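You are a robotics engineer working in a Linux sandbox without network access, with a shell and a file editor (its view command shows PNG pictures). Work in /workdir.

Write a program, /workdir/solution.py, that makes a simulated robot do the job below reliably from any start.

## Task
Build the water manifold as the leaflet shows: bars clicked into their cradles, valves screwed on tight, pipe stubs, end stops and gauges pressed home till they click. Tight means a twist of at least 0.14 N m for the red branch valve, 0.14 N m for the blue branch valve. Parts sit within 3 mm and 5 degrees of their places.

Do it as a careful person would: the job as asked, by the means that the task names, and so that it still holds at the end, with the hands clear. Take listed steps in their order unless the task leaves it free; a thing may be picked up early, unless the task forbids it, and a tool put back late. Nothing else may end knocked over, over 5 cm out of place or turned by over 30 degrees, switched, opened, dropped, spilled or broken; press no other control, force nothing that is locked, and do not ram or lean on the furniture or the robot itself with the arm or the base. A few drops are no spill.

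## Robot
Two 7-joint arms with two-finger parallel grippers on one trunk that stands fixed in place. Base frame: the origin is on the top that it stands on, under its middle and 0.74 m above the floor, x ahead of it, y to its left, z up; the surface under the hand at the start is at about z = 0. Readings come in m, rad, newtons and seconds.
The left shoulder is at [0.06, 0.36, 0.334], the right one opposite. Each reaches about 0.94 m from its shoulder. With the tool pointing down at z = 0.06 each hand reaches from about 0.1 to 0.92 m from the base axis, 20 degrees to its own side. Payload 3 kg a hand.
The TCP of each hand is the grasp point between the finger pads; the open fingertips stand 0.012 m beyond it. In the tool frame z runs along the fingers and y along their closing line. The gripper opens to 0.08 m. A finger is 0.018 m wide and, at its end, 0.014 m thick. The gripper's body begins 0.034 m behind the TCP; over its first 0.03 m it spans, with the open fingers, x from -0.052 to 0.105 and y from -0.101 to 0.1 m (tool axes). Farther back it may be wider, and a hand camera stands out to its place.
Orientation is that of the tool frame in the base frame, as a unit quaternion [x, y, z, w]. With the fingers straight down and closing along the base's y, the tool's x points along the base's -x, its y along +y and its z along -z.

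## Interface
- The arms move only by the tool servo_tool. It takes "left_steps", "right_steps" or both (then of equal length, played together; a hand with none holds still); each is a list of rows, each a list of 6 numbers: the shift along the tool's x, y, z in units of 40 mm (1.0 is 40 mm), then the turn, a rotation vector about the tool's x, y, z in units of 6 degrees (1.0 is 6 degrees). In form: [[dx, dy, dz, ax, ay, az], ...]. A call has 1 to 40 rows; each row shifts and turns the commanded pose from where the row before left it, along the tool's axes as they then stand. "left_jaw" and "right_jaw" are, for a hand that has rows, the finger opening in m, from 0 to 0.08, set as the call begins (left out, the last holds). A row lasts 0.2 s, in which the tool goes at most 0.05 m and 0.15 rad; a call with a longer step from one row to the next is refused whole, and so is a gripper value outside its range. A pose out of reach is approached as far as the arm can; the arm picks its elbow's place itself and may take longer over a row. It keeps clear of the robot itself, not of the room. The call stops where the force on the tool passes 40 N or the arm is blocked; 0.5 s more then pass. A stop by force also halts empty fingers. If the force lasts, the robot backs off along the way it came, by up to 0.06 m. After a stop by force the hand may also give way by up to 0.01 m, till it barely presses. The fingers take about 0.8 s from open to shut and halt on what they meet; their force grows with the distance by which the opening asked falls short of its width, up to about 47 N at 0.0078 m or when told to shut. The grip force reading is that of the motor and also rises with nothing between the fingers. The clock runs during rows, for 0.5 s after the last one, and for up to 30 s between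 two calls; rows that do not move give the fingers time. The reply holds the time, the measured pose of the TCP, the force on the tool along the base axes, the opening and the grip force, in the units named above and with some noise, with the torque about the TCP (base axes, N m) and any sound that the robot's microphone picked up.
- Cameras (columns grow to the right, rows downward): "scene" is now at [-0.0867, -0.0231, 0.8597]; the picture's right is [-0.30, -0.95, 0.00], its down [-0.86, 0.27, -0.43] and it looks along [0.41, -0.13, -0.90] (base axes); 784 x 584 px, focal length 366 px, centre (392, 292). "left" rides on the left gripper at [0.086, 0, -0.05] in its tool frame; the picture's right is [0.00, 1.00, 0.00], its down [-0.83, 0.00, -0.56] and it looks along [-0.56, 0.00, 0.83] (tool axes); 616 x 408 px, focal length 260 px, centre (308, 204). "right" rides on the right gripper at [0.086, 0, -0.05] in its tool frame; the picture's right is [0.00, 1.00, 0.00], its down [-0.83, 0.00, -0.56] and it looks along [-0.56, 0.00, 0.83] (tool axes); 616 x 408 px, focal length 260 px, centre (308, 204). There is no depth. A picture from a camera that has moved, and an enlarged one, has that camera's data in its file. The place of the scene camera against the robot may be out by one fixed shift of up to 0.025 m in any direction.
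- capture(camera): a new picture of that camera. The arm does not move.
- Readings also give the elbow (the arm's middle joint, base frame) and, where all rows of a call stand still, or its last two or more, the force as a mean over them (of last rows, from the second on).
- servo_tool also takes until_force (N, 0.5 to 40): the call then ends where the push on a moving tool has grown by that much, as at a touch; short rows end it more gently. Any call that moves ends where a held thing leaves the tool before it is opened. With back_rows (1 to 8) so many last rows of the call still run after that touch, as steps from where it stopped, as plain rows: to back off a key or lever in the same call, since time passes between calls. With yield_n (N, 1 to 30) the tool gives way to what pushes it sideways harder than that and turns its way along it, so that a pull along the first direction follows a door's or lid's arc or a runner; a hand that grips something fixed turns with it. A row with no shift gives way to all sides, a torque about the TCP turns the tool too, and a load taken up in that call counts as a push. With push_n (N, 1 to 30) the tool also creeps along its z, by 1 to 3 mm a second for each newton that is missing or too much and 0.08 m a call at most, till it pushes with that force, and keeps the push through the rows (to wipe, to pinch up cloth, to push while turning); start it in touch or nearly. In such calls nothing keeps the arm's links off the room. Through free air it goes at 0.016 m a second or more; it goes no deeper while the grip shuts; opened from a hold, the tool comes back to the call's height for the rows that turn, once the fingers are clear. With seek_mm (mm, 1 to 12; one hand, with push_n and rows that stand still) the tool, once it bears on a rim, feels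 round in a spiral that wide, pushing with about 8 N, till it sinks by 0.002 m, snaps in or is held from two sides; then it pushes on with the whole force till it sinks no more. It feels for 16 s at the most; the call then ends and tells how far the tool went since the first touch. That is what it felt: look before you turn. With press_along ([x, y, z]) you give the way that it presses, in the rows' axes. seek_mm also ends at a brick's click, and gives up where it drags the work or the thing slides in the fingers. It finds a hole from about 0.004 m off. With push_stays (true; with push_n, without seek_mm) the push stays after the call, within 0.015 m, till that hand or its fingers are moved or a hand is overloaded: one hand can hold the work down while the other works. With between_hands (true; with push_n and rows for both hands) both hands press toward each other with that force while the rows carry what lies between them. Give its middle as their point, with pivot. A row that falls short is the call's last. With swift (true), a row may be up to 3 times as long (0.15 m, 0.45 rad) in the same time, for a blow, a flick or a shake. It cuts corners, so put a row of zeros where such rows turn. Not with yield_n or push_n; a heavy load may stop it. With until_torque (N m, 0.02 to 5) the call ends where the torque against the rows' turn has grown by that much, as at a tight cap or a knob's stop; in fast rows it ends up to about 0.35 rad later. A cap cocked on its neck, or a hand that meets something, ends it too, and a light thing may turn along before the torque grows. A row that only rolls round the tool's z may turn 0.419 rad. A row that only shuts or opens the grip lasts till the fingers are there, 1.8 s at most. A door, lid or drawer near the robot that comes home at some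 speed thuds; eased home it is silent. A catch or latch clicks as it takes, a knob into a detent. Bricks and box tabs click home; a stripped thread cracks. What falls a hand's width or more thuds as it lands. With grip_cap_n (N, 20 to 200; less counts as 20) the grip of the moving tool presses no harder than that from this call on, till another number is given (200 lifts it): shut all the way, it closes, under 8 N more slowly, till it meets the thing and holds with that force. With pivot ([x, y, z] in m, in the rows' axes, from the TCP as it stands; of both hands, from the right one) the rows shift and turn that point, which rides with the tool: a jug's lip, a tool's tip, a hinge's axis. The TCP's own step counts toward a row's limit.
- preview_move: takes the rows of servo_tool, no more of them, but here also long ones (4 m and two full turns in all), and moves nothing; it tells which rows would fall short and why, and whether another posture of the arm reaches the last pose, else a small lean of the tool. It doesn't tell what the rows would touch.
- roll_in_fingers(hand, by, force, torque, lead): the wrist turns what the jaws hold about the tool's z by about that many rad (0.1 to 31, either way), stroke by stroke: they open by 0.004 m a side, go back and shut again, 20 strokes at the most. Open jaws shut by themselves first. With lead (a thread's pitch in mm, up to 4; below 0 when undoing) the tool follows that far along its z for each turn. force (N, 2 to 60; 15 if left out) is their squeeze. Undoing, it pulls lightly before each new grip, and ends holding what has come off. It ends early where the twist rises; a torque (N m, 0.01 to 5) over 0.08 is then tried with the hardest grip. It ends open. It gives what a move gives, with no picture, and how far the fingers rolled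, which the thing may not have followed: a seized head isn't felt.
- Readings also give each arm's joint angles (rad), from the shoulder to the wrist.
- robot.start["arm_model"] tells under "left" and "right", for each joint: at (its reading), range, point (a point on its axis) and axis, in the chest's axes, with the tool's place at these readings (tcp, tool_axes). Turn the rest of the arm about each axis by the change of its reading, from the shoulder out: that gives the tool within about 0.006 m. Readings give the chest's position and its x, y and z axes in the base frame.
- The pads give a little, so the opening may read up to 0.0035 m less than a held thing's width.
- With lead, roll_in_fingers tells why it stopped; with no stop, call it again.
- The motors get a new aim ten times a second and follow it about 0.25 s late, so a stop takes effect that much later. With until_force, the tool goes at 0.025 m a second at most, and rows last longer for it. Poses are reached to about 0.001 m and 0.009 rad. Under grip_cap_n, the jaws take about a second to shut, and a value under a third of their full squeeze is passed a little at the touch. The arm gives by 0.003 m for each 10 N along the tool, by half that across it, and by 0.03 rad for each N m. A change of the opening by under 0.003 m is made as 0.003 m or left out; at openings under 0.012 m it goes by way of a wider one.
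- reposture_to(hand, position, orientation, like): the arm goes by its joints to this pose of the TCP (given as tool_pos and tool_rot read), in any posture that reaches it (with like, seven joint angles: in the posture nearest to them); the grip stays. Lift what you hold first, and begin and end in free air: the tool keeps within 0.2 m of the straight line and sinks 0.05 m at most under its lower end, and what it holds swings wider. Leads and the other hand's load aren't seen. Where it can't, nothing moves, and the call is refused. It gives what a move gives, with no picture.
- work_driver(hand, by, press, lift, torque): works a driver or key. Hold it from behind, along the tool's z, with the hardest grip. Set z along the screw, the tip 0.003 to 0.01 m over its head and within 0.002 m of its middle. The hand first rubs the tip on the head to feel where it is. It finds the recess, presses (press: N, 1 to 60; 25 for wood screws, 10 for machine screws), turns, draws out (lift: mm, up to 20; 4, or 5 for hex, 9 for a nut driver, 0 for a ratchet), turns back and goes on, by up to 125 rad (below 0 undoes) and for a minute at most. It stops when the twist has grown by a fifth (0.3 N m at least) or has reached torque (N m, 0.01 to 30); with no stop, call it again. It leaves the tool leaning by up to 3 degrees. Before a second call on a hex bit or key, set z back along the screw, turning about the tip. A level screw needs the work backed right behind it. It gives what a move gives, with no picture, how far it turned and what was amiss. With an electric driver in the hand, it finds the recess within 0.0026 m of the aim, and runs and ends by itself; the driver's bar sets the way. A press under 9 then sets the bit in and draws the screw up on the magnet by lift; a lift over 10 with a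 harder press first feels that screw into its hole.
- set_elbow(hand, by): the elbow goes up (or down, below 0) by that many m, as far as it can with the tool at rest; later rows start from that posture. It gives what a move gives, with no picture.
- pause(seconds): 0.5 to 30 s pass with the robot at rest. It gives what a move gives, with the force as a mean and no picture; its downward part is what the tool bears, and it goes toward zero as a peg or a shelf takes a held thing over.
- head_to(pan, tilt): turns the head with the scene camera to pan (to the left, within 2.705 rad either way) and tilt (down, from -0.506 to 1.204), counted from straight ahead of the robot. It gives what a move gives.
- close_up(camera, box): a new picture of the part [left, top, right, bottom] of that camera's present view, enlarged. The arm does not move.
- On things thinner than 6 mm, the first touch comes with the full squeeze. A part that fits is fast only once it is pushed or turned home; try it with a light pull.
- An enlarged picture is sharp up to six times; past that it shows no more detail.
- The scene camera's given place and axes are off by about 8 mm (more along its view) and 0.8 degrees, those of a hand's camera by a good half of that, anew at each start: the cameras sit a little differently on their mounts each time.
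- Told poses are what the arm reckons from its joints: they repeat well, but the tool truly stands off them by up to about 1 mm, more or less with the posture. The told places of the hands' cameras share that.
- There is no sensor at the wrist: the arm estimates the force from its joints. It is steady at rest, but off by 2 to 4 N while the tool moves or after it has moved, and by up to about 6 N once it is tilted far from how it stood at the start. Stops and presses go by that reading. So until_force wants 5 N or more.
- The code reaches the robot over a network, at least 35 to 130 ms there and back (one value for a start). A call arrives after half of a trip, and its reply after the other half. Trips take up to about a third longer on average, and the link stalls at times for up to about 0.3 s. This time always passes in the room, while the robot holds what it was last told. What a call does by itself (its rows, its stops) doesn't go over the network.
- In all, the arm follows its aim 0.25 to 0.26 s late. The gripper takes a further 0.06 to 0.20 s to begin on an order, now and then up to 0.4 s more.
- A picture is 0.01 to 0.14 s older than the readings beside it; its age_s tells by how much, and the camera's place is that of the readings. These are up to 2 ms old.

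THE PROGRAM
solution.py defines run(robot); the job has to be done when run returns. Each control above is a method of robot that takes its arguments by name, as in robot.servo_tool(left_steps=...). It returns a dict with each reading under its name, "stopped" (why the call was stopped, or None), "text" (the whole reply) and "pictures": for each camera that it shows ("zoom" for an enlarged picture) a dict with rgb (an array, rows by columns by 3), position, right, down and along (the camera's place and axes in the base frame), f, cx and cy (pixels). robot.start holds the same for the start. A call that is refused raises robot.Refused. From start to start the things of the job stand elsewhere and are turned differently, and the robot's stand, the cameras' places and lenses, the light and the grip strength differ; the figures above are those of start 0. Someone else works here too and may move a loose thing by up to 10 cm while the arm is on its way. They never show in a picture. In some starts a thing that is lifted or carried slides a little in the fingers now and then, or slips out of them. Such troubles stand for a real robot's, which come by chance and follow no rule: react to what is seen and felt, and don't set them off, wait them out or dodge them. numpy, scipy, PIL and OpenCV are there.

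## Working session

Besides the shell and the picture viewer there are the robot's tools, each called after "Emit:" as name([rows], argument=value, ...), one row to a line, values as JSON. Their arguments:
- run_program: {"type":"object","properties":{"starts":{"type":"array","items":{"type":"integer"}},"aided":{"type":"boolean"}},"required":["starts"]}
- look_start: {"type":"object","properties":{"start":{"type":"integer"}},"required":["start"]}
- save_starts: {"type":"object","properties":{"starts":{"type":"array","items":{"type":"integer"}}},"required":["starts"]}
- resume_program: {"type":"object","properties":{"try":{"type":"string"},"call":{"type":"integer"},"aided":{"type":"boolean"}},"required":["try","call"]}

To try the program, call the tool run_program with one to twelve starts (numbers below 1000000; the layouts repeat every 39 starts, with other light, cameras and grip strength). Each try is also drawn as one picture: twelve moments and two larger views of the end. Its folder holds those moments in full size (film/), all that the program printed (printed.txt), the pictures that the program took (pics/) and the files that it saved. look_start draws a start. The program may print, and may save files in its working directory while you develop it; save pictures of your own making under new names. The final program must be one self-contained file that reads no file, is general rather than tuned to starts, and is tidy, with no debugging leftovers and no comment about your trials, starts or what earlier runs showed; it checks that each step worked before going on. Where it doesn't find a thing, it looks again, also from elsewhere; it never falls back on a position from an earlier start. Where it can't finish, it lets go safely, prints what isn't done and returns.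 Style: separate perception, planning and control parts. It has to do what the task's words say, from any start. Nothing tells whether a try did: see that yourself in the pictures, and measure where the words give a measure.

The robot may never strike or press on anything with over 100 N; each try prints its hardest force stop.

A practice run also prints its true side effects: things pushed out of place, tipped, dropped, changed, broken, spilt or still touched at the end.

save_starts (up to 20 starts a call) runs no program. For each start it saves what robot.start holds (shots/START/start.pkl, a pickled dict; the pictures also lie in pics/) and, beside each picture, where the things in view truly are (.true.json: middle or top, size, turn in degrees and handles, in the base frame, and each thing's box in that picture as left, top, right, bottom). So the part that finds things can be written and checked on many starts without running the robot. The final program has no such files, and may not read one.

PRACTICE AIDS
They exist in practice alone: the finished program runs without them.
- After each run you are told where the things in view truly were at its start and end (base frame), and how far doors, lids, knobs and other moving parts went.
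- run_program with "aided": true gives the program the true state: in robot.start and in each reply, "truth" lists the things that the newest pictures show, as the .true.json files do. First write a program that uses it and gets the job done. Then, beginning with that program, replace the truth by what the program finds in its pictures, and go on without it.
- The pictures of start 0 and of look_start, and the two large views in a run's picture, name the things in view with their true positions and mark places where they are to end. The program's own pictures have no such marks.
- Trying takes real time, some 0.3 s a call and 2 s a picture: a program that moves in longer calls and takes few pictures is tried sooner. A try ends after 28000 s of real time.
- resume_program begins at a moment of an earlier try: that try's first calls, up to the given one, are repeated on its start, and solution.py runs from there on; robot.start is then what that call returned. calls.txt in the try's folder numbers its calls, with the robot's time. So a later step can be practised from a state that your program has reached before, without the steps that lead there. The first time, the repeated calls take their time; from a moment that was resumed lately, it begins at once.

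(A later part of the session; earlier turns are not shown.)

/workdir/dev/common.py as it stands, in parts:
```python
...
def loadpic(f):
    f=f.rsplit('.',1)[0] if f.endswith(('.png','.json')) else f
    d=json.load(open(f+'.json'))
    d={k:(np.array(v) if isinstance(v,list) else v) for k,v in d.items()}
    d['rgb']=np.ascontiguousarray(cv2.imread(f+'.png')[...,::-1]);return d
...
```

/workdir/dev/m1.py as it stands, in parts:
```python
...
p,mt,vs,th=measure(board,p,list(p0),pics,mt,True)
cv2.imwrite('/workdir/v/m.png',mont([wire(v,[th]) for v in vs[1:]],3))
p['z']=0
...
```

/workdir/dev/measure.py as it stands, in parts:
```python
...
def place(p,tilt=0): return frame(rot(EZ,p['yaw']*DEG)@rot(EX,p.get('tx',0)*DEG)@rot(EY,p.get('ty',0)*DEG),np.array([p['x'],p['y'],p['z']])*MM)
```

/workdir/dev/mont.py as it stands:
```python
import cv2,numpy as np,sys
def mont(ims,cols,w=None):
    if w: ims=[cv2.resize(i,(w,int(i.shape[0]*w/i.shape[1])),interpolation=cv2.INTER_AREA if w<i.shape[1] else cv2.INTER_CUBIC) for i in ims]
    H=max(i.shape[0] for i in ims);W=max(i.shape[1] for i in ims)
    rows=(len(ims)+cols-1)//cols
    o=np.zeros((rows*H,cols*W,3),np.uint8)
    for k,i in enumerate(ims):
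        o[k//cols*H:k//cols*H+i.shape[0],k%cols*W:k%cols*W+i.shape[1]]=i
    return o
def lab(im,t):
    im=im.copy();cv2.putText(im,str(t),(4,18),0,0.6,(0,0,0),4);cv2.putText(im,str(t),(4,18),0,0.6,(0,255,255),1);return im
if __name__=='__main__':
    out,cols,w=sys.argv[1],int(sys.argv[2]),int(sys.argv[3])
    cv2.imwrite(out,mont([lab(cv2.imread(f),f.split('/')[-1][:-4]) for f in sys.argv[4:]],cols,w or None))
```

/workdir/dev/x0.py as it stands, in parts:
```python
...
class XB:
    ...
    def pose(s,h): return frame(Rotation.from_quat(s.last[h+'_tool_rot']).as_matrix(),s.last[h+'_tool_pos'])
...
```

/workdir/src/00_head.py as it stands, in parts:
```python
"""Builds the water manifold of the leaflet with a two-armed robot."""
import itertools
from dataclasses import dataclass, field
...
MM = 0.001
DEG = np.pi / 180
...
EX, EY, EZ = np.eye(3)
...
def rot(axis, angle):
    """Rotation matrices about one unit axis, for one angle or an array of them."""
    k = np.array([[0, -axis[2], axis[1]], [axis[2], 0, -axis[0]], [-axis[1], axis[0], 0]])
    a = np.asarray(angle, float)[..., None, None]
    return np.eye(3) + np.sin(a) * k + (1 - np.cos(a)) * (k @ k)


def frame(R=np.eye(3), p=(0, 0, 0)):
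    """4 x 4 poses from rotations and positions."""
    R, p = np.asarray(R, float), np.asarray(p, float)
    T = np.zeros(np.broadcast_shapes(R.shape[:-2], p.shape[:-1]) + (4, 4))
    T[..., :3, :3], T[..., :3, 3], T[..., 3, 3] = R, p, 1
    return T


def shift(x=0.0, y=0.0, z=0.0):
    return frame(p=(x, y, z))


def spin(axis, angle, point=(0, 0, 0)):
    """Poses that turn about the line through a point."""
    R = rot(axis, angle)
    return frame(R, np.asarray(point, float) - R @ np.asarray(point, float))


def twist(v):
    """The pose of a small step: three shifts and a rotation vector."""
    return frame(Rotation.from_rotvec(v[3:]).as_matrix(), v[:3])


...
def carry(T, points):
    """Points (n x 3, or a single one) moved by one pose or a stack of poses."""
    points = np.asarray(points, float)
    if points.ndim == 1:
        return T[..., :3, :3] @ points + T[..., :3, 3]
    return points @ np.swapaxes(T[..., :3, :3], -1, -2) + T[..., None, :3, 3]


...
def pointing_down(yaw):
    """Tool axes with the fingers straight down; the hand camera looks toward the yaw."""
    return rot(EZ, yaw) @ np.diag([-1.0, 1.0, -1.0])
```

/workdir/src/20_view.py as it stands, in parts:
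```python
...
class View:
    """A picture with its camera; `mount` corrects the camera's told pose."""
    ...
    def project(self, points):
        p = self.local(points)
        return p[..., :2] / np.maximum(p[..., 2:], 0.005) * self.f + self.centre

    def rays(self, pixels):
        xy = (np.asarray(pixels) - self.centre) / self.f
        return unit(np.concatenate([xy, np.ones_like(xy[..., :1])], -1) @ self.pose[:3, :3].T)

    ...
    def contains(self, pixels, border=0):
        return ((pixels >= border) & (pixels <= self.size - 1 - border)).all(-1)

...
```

```bash
cd /workdir && cat > dev/m3.py <<'E'
from common import *
mt=twist(np.array([-2.78, -3.88, 0.5, 5.79, -4.6, 3.96])*1e-3)
ims=[]
for n,yaw,axis in ((13,0,0),(15,90,1)):
    v=View(loadpic(f'/workdir/runs/006_start0/pics/{n:03d}_zoom'),'left',mt)
    T=frame(pointing_down(yaw*DEG),[0.42,-0.25,0.25])
    # ortho on the tool's centre plane, 4 px/mm
    a=np.arange(-120,120,.28);z=np.arange(-150,25,.28)
    A,Z=np.meshgrid(a,z);P=np.zeros(A.shape+(3,));P[...,axis]=A;P[...,2]=Z
    U=v.project(carry(T,P.reshape(-1,3)*MM)).reshape(*A.shape,2).astype('f4')
    im=cv2.remap(v.rgb[...,::-1].copy(),U,None,cv2.INTER_CUBIC)
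    for t in range(-120,120,20):
        x=int((t+120)/.28);cv2.line(im,(x,0),(x,9999),(255,0,0),1);cv2.putText(im,str(t),(x+2,12),0,.45,(0,0,255))
    for t in range(-140,25,20):
        y=int((t+150)/.28);cv2.line(im,(0,y),(9999,y),(255,0,0),1);cv2.putText(im,str(t),(2,y-2),0,.45,(0,0,255))
    ims.append(im)
cv2.imwrite('/workdir/v/m.png',mont(ims,2))
E
python3 dev/m3.py
```

```text
(no output)
```

View /workdir/v/m.png

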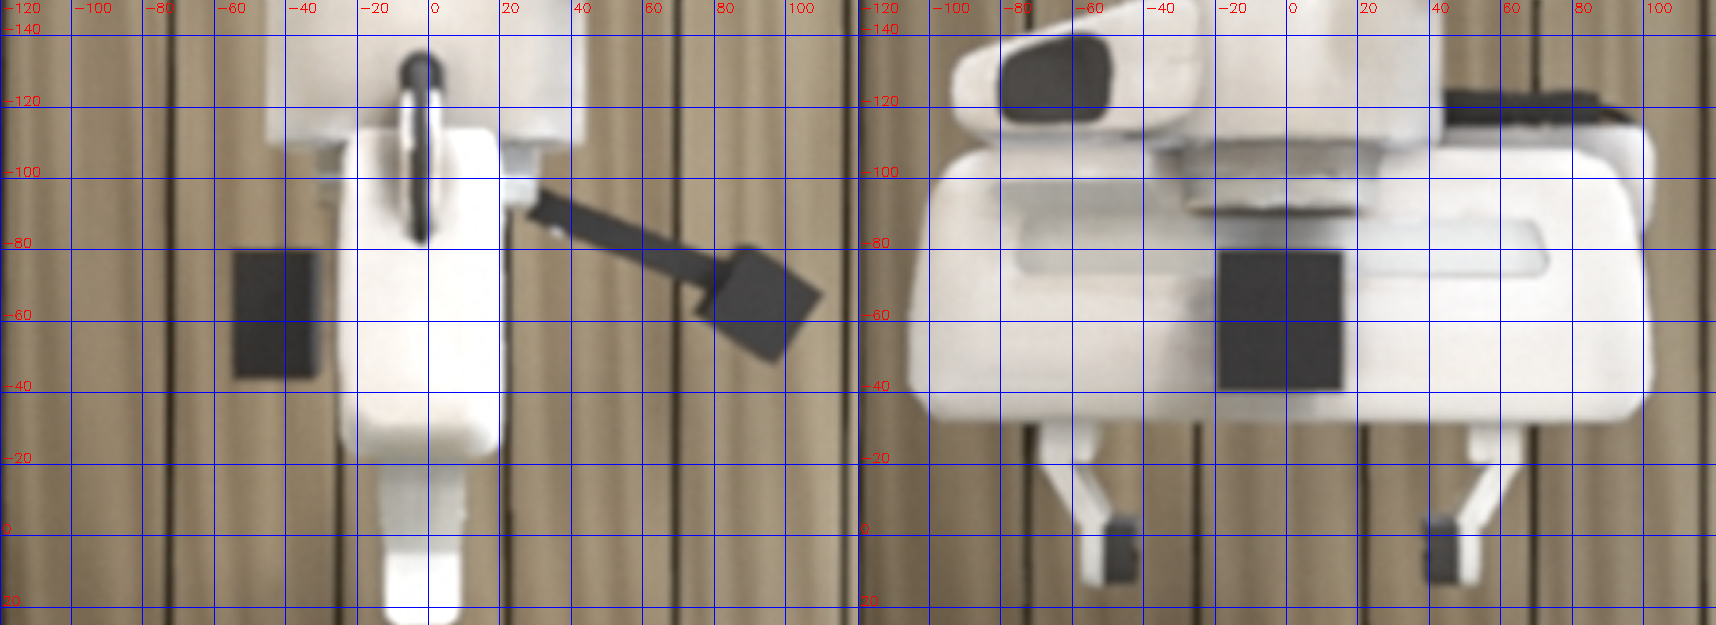

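```bash
cd /workdir && ls runs/008_start1/pics | grep png | tr '\n' ' '; python3 dev/mont.py v/m.png 4 460 $(for s in 1 2 3 4 5 6; do ls runs/008_start$s/pics/*left.png | sed -n 2p; ls runs/008_start$s/pics/*zoom.png | tail -1; done)
```

```text
000_left.png 000_right.png 000_scene.png 009_left.png 010_zoom.png 013_left.png 014_zoom.png 018_left.png 019_zoom.png 023_right.png 024_zoom.png 027_right.png 028_zoom.png 032_right.png 033_zoom.png 035_scene.png 036_zoom.png 
```

View /workdir/v/m.png

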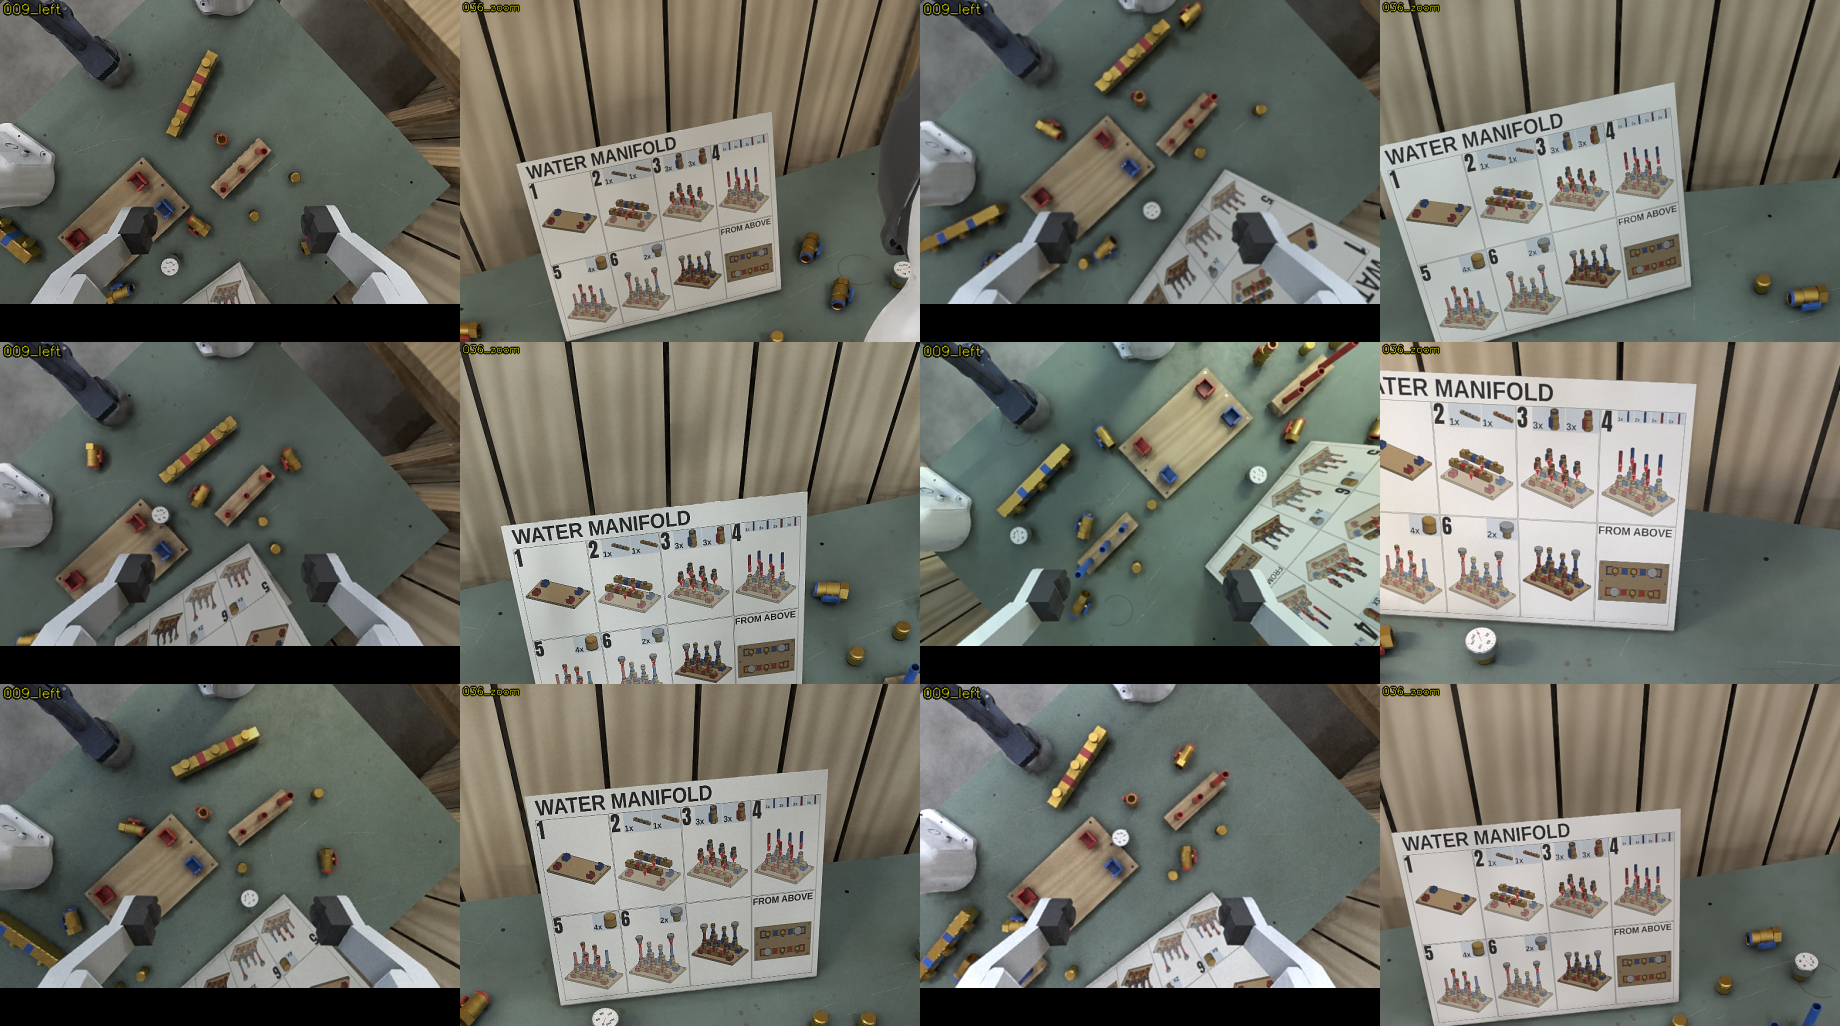

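```bash
cd /workdir && cat > src/10_solids.py <<'E'


# ======================================================================================
# Shapes (built in mm, kept in m)
# ======================================================================================

BENCH, WOOD, BRASS, RED, BLUE, WHITE, GREY = range(7)
ANY = 7  # a surface whose colour tells nothing


class Solid:
    """A convex body of one colour."""

    def __init__(self, colour, corners):
        self.colour, self.corners = colour, np.asarray(corners, float) * MM
        hull = ConvexHull(self.corners)
        self.planes = np.unique(hull.equations.round(7) + 0.0, axis=0)
        self.faces = self.corners[hull.simplices]

    def surface(self, spacing):
        """Points all over the surface, those on the rims of the faces first."""
        rims, inside = [self.corners], []
        for face in self.faces:
            n = int(np.linalg.norm(face - np.roll(face, 1, 0), axis=1).max() / spacing) + 2
            i, j = np.triu_indices(n + 1)
            weights = np.c_[i, j - i, n - j] / n
            rims.append(weights[weights.min(1) == 0] @ face)
            inside.append(weights[weights.min(1) > 0] @ face)
        return np.concatenate(rims + inside)


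def box(colour, x, y, z, pose=np.eye(4)):
    return Solid(colour, carry(pose, list(itertools.product(x, y, z))))


def lathe(colour, profile, sides=24, pose=np.eye(4)):
    """A body of revolution about z from (radius, z) pairs."""
    a = np.arange(sides) * 2 * np.pi / sides
    rings = [np.stack([r * np.cos(a), r * np.sin(a), np.full(sides, z)], -1) for r, z in profile]
    return Solid(colour, carry(pose, np.concatenate(rings)))


def rod(colour, radius, z0, z1, sides=24, pose=np.eye(4)):
    return lathe(colour, [(radius, z0), (radius, z1)], sides, pose)


class Shape:
    """A set of solids that move together."""

    def __init__(self, solids, spacing=4 * MM):
        self.solids, self.spacing = solids, spacing
        self.colours = np.array([s.colour for s in solids])
        self.corners = np.concatenate([s.corners for s in solids])
        self.middle = (self.corners.min(0) + self.corners.max(0)) / 2
        self.radius = np.linalg.norm(self.corners - self.middle, axis=1).max()
        most = max(len(s.planes) for s in solids)
        self.planes = np.array([np.resize(s.planes, (most, 4)) for s in solids])

    @functools.cached_property
    def points(self):
        """Evenly spread points of the surface."""
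        points = np.concatenate([s.surface(self.spacing) for s in self.solids])
        return points[np.unique(np.floor(points / self.spacing), axis=0, return_index=True)[1]]

    def distance(self, points):
        """How far points in the shape's frame lie outside it; near its edges this errs low."""
        heights = self.planes[..., :3] @ points.T + self.planes[..., 3:]
        return heights.max(1).min(0)

    def hit(self, origin, rays):
        """Distance along each unit ray to each solid, inf where it misses."""
        slope = self.planes[..., :3] @ rays.T
        height = (self.planes[..., :3] @ origin + self.planes[..., 3])[..., None]
        t = -height / np.where(np.abs(slope) < 1e-9, 1e-9, slope)
        enter = np.where(slope < -1e-9, t, -np.inf).max(1)
        leave = np.where(slope < -1e-9, np.inf, t).min(1)
        return np.where((enter < leave) & (enter > 0), enter, np.inf).T
E
cat > src/12_parts.py <<'E'


# ======================================================================================
# The things of the job
# ======================================================================================

ROWS = {RED: -47.3 * MM, BLUE: 47.3 * MM}  # the bars' places across the board
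CRADLE_FLOOR = 20 * MM
STUD_PITCH = 80 * MM
BAR_TOP, STUD_TOP, VALVE_TOP = 28 * MM, 40 * MM, 58 * MM
RACK_HOLES, RACK_FLOOR, RACK_TOP = (-60 * MM, 0.0, 60 * MM), 5 * MM, 25 * MM
LENGTHS = {"short stub": 70 * MM, "long stub": 100 * MM}
ON_SIDE = spin(EY, np.pi / 2)  # lays a thing's z along x


def board_shape():
    solids = [box(WOOD, (-88.3, 88.3), (-150, 150), (0, 12))]
    for (colour, x), end in itertools.product(ROWS.items(), (1, -1)):
        at = shift(x / MM)
        solids += [box(colour, (-19, 19), (end * 90.8, end * 120.4), (12, 19.5), at),
                   box(colour, (-19, 19), (end * 116, end * 120.4), (19.5, 30.3), at)]
        solids += [box(colour, (side * 14.8, side * 19), (end * 90.8, end * 116), (19.5, 35), at) for side in (1, -1)]
    return Shape(solids, 5 * MM)


def bar_shape(colour):
    ends = (-115, -50.3, -30.3, 30.3, 50.3, 115)
    solids = [box(colour if k % 2 else BRASS, ends[k:k + 2], (-14, 14), (0, 27.5)) for k in range(5)]
    return Shape(solids + [rod(BRASS, 10, 27.5, 40, 16, shift(x)) for x in (-80, 0, 80)])


def valve_shape(colour):
    """The lever stands out along x."""
    return Shape([rod(BRASS, 16.17, 0, 14, 6), rod(BRASS, 12.9, 14, 39), rod(BRASS, 12, 39, 53.3),
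                  rod(colour, 12.6, 53.3, 58), rod(BRASS, 9.6, 57, 58.1),
                  rod(BRASS, 4.2, 12, 18, 8, shift(z=28) @ ON_SIDE),
                  Solid(colour, [(x, y * (5 - cut), 28 + z * (15.3 - cut)) for x, cut in
                                 ((18, 1.2), (19.3, 0), (22.9, 0), (24.2, 1.2)) for y in (1, -1) for z in (1, -1)])])


def leaflet_shape():
    """The card, which faces -x, and the room that its easel takes."""
    lean = spin(EY, LEAFLET_LEAN)
    top = carry(lean, (0, 0, LEAFLET_HEIGHT))
    card = box(WHITE, (0, 2), (-LEAFLET_HALF, LEAFLET_HALF), (0, LEAFLET_HEIGHT), shift(z=3) @ lean)
    easel = Solid(ANY, [(x, y, z) for x, z in ((4, 0), (top[0] + 4, top[2]), (top[0] + 30, 0))
                        for y in (25 - LEAFLET_HALF, LEAFLET_HALF - 25)])
    return Shape([card, easel], 8 * MM)


LEAFLET_LEAN, LEAFLET_HEIGHT, LEAFLET_HALF = 25 * DEG, 280, 200


@functools.cache
def shape_of(kind, colour):
    if kind in LENGTHS:
        return Shape([rod(colour, 8, 0, LENGTHS[kind] / MM)], 3 * MM)
    return {"board": board_shape,
            "leaflet": leaflet_shape,
            "bar": lambda: bar_shape(colour),
            "valve": lambda: valve_shape(colour),
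            "rack": lambda: Shape([box(WOOD, (-85.3, 85.3), (-22.8, 22.8), (0, 24.5))]),
            "end stop": lambda: Shape([rod(ANY, 12.4, 0, 3.5), lathe(BRASS, [(12.3, 3.5), (12.4, 22.5), (10.2, 25)])]),
            "gauge": lambda: Shape([rod(ANY, 12.4, 0, 3.5), rod(BRASS, 12.2, 3.5, 25), rod(ANY, 20.9, 25, 39),
                                    rod(WHITE, 20.5, 39, 40)])}[kind]()


def rest_poses(kind):
    """The ways a thing can rest on the bench: (pose, range of distinct turns, step)."""
    def resting(turn, turns=2 * np.pi, step=15 * DEG):
        shape = shape_of(kind, RED)
        x, y, _ = carry(turn, shape.middle)
        return shift(-x, -y, -carry(turn, shape.corners)[:, 2].min()) @ turn, turns, step
    upright, over = np.eye(4), spin(EX, np.pi)
    if kind == "bar":
        return [resting(upright, np.pi, 4 * DEG), resting(spin(EX, np.pi / 2), step=4 * DEG)]
    if kind == "valve":
        return [resting(upright, step=30 * DEG), resting(over, step=30 * DEG)] + [
            resting(ON_SIDE @ spin(EZ, roll * DEG)) for roll in (90, -90, 150, -150)]
    if kind in LENGTHS:
        return [resting(ON_SIDE, np.pi, 8 * DEG)]
    if kind in ("end stop", "gauge"):
        tilt = spin(EY, -19 * DEG if kind == "gauge" else 0)
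        return [resting(upright, DEG), resting(over, DEG), resting(tilt @ ON_SIDE)]
    return [(upright, np.pi, 5 * DEG)] if kind == "rack" else [(upright, 2 * np.pi, 6 * DEG)]


@dataclass(eq=False)
class Thing:
    """Something in the room, with its pose in the base frame."""
    kind: str
    colour: int
    pose: np.ndarray
    shape: Shape = None

    def __post_init__(self):
        self.shape = self.shape or shape_of(self.kind, self.colour)

    def __str__(self):
        return {RED: "red ", BLUE: "blue "}.get(self.colour, "") + self.kind

    @property
    def middle(self):
        return carry(self.pose, self.shape.middle)

    @property
    def axis(self):
        return self.pose[:3, 2]

    @property
    def points(self):
        return carry(self.pose, self.shape.points)


@functools.cache
def hand_shape(opening_mm):
    """The gripper in the tool's frame: two fingers, body, box and camera."""
    solids = []
    for side in (1, -1):
        def finger(outline):
            return Solid(ANY, [(x * half, side * (opening_mm / 2 + y), z) for half, y, z in outline for x in (1, -1)])
        solids += [finger([(9, y, z) for y in (0, 14.3) for z in (-6, 12)]),
                   finger([(9.5, 4, -6), (9.5, 15.5, -2), (10.5, 26.5, -20), (10.5, 26.5, -34), (10.5, 9, -34)])]
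    return Shape(solids + [box(ANY, (-21, 21), (-104, 104), (-112, -34)), box(ANY, (-53, -21), (-17, 17), (-82, -44)),
                           box(ANY, (21, 80), (-6, 6), (-100, -68)),
                           box(ANY, (-13, 13), (-15, 15), (-13, 13), shift(93, 0, -66) @ spin(EY, -34 * DEG))])
E
sed -i 's/^import itertools/import functools\nimport itertools/' src/00_head.py
cat > dev/m4.py <<'E'
from measure import *
def lf(p):
    return Thing('l',WHITE,place(p),Shape([box(WHITE,(0,2),(-p['W'],p['W']),(0,p['H']),shift(z=0)@spin(EY,p['lean']*DEG))]))
ims=[]
for s in (0,4,21,3,2,7):
    d='/workdir/runs/%s_start%d/pics/'%('007' if s==21 else '008',s)
    fs=sorted(glob.glob(d+'*left.png')+glob.glob(d+'*right.png'));fs=[f for f in fs if '000_' not in f]
    vs=[View(loadpic(f),'x') for f in fs]
    # ortho mosaics at z=0
    X,Y=np.meshgrid(np.arange(-.1,.95,.0025),np.arange(-1,1,.0025),indexing='ij');P=np.stack([X,Y,0*X],-1)
    acc=np.zeros(X.shape+(3,));best=np.full(X.shape,9.)
    for v in vs:
        U=v.project(P);im=cv2.remap(v.rgb[...,::-1].copy(),U.astype('f4'),None,cv2.INTER_LINEAR)
        c=np.linalg.norm(P-v.eye,axis=-1)+9*~v.contains(U)+(U[...,1]>270)*.5;m=c<best;acc[m]=im[m];best[m]=c[m]
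    im=acc.astype('u1')[::-1,::-1].copy()
    for x in(.5,.6,.7,.8): cv2.line(im,(0,int((.95-x)/.0025)),(20,int((.95-x)/.0025)),(0,0,255))
    ims.append(lab(im,s))
cv2.imwrite('/workdir/v/m.png',mont(ims,2))
E
python3 dev/m4.py
```

```text
(no output)
```

View /workdir/v/m.png

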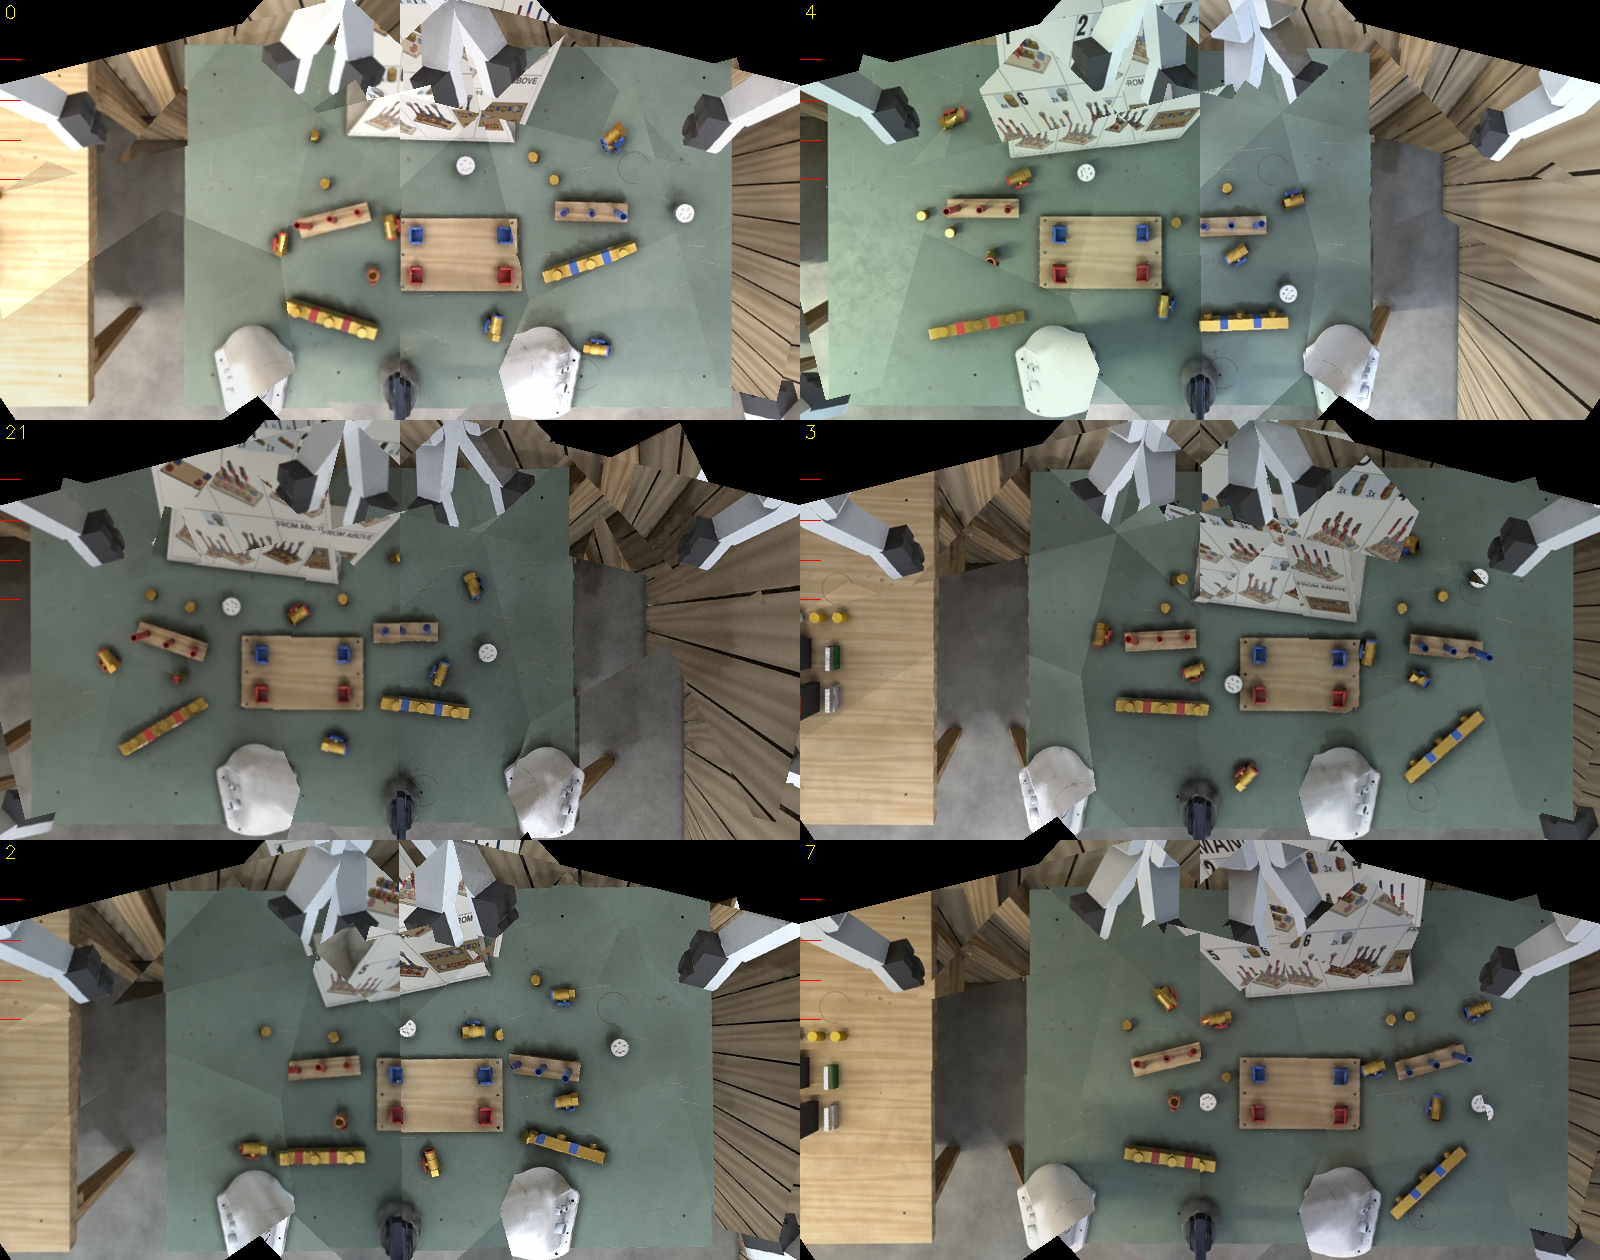

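```bash
cd /workdir && cat > dev/m4.py <<'E'
from measure import *
from scipy.optimize import minimize
ims=[]
for s,x0 in ((0,[600,-85,-2]),(4,[575,250,7]),(21,[570,370,-7]),(3,[470,-190,-7])):
    d='/workdir/runs/%s_start%d/pics/'%('007' if s==21 else '008',s)
    fs=sorted(glob.glob(d+'*left.png')+glob.glob(d+'*right.png')+glob.glob(d+'*scene.png'));fs=[f for f in fs if '000_' not in f]
    vs=[View(loadpic(f),'x') for f in fs]
    M=[cv2.GaussianBlur(v.share[...,WHITE]+v.share[...,GREY],(0,0),1.5) for v in vs]
    def pts(x,o):
        W,H,lean=x[3:6];t=np.linspace(0,1,30)
        P=np.concatenate([np.c_[0*t,(2*t-1)*W,0*t-o],np.c_[0*t,(2*t-1)*W,0*t+H+o],np.c_[0*t,0*t+W+o,t*H],np.c_[0*t,0*t-W-o,t*H]])
        return carry(frame(rot(EZ,x[2]*DEG),[x[0]*MM,x[1]*MM,.002])@spin(EY,lean*DEG),P*MM)
    def sc(x,o):
        r=0
        for v,m in zip(vs,M):
            a,b=v.project(pts(x,-o)),v.project(pts(x,o));k=v.contains(a)&v.contains(b)
            f=lambda U:cv2.remap(m,U[None].astype('f4'),None,1)[0]
            r+=((f(a)-f(b))*k).sum()
        return -r
    x=np.array(x0+[205,290,25.])
    for o in(25,12,6,3): x=minimize(sc,x,args=(o,),method='Powell',options=dict(direc=np.diag([5,5,1,5,5,1.]))).x
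    print(s,x.round(1))
    for v in (vs[0],vs[-1],vs[3]):
        im=v.rgb[...,::-1].copy()
        for u in v.project(pts(x,0)): cv2.circle(im,tuple(int(a) for a in u),1,(255,0,255),-1)
        ims.append(cv2.resize(im,(460,330)))
cv2.imwrite('/workdir/v/m.png',mont(ims,4))
E
python3 dev/m4.py
```

```text
0 [597.4 -76.7  -2.  218.3  31.   70.9]
4 [565.5 260.9   8.8 215.3 307.4  31. ]
21 [568.  365.5  -6.9 213.  308.   30.1]
3 [ 470.  -190.3   -6.8  213.9  305.6   30.2]
```

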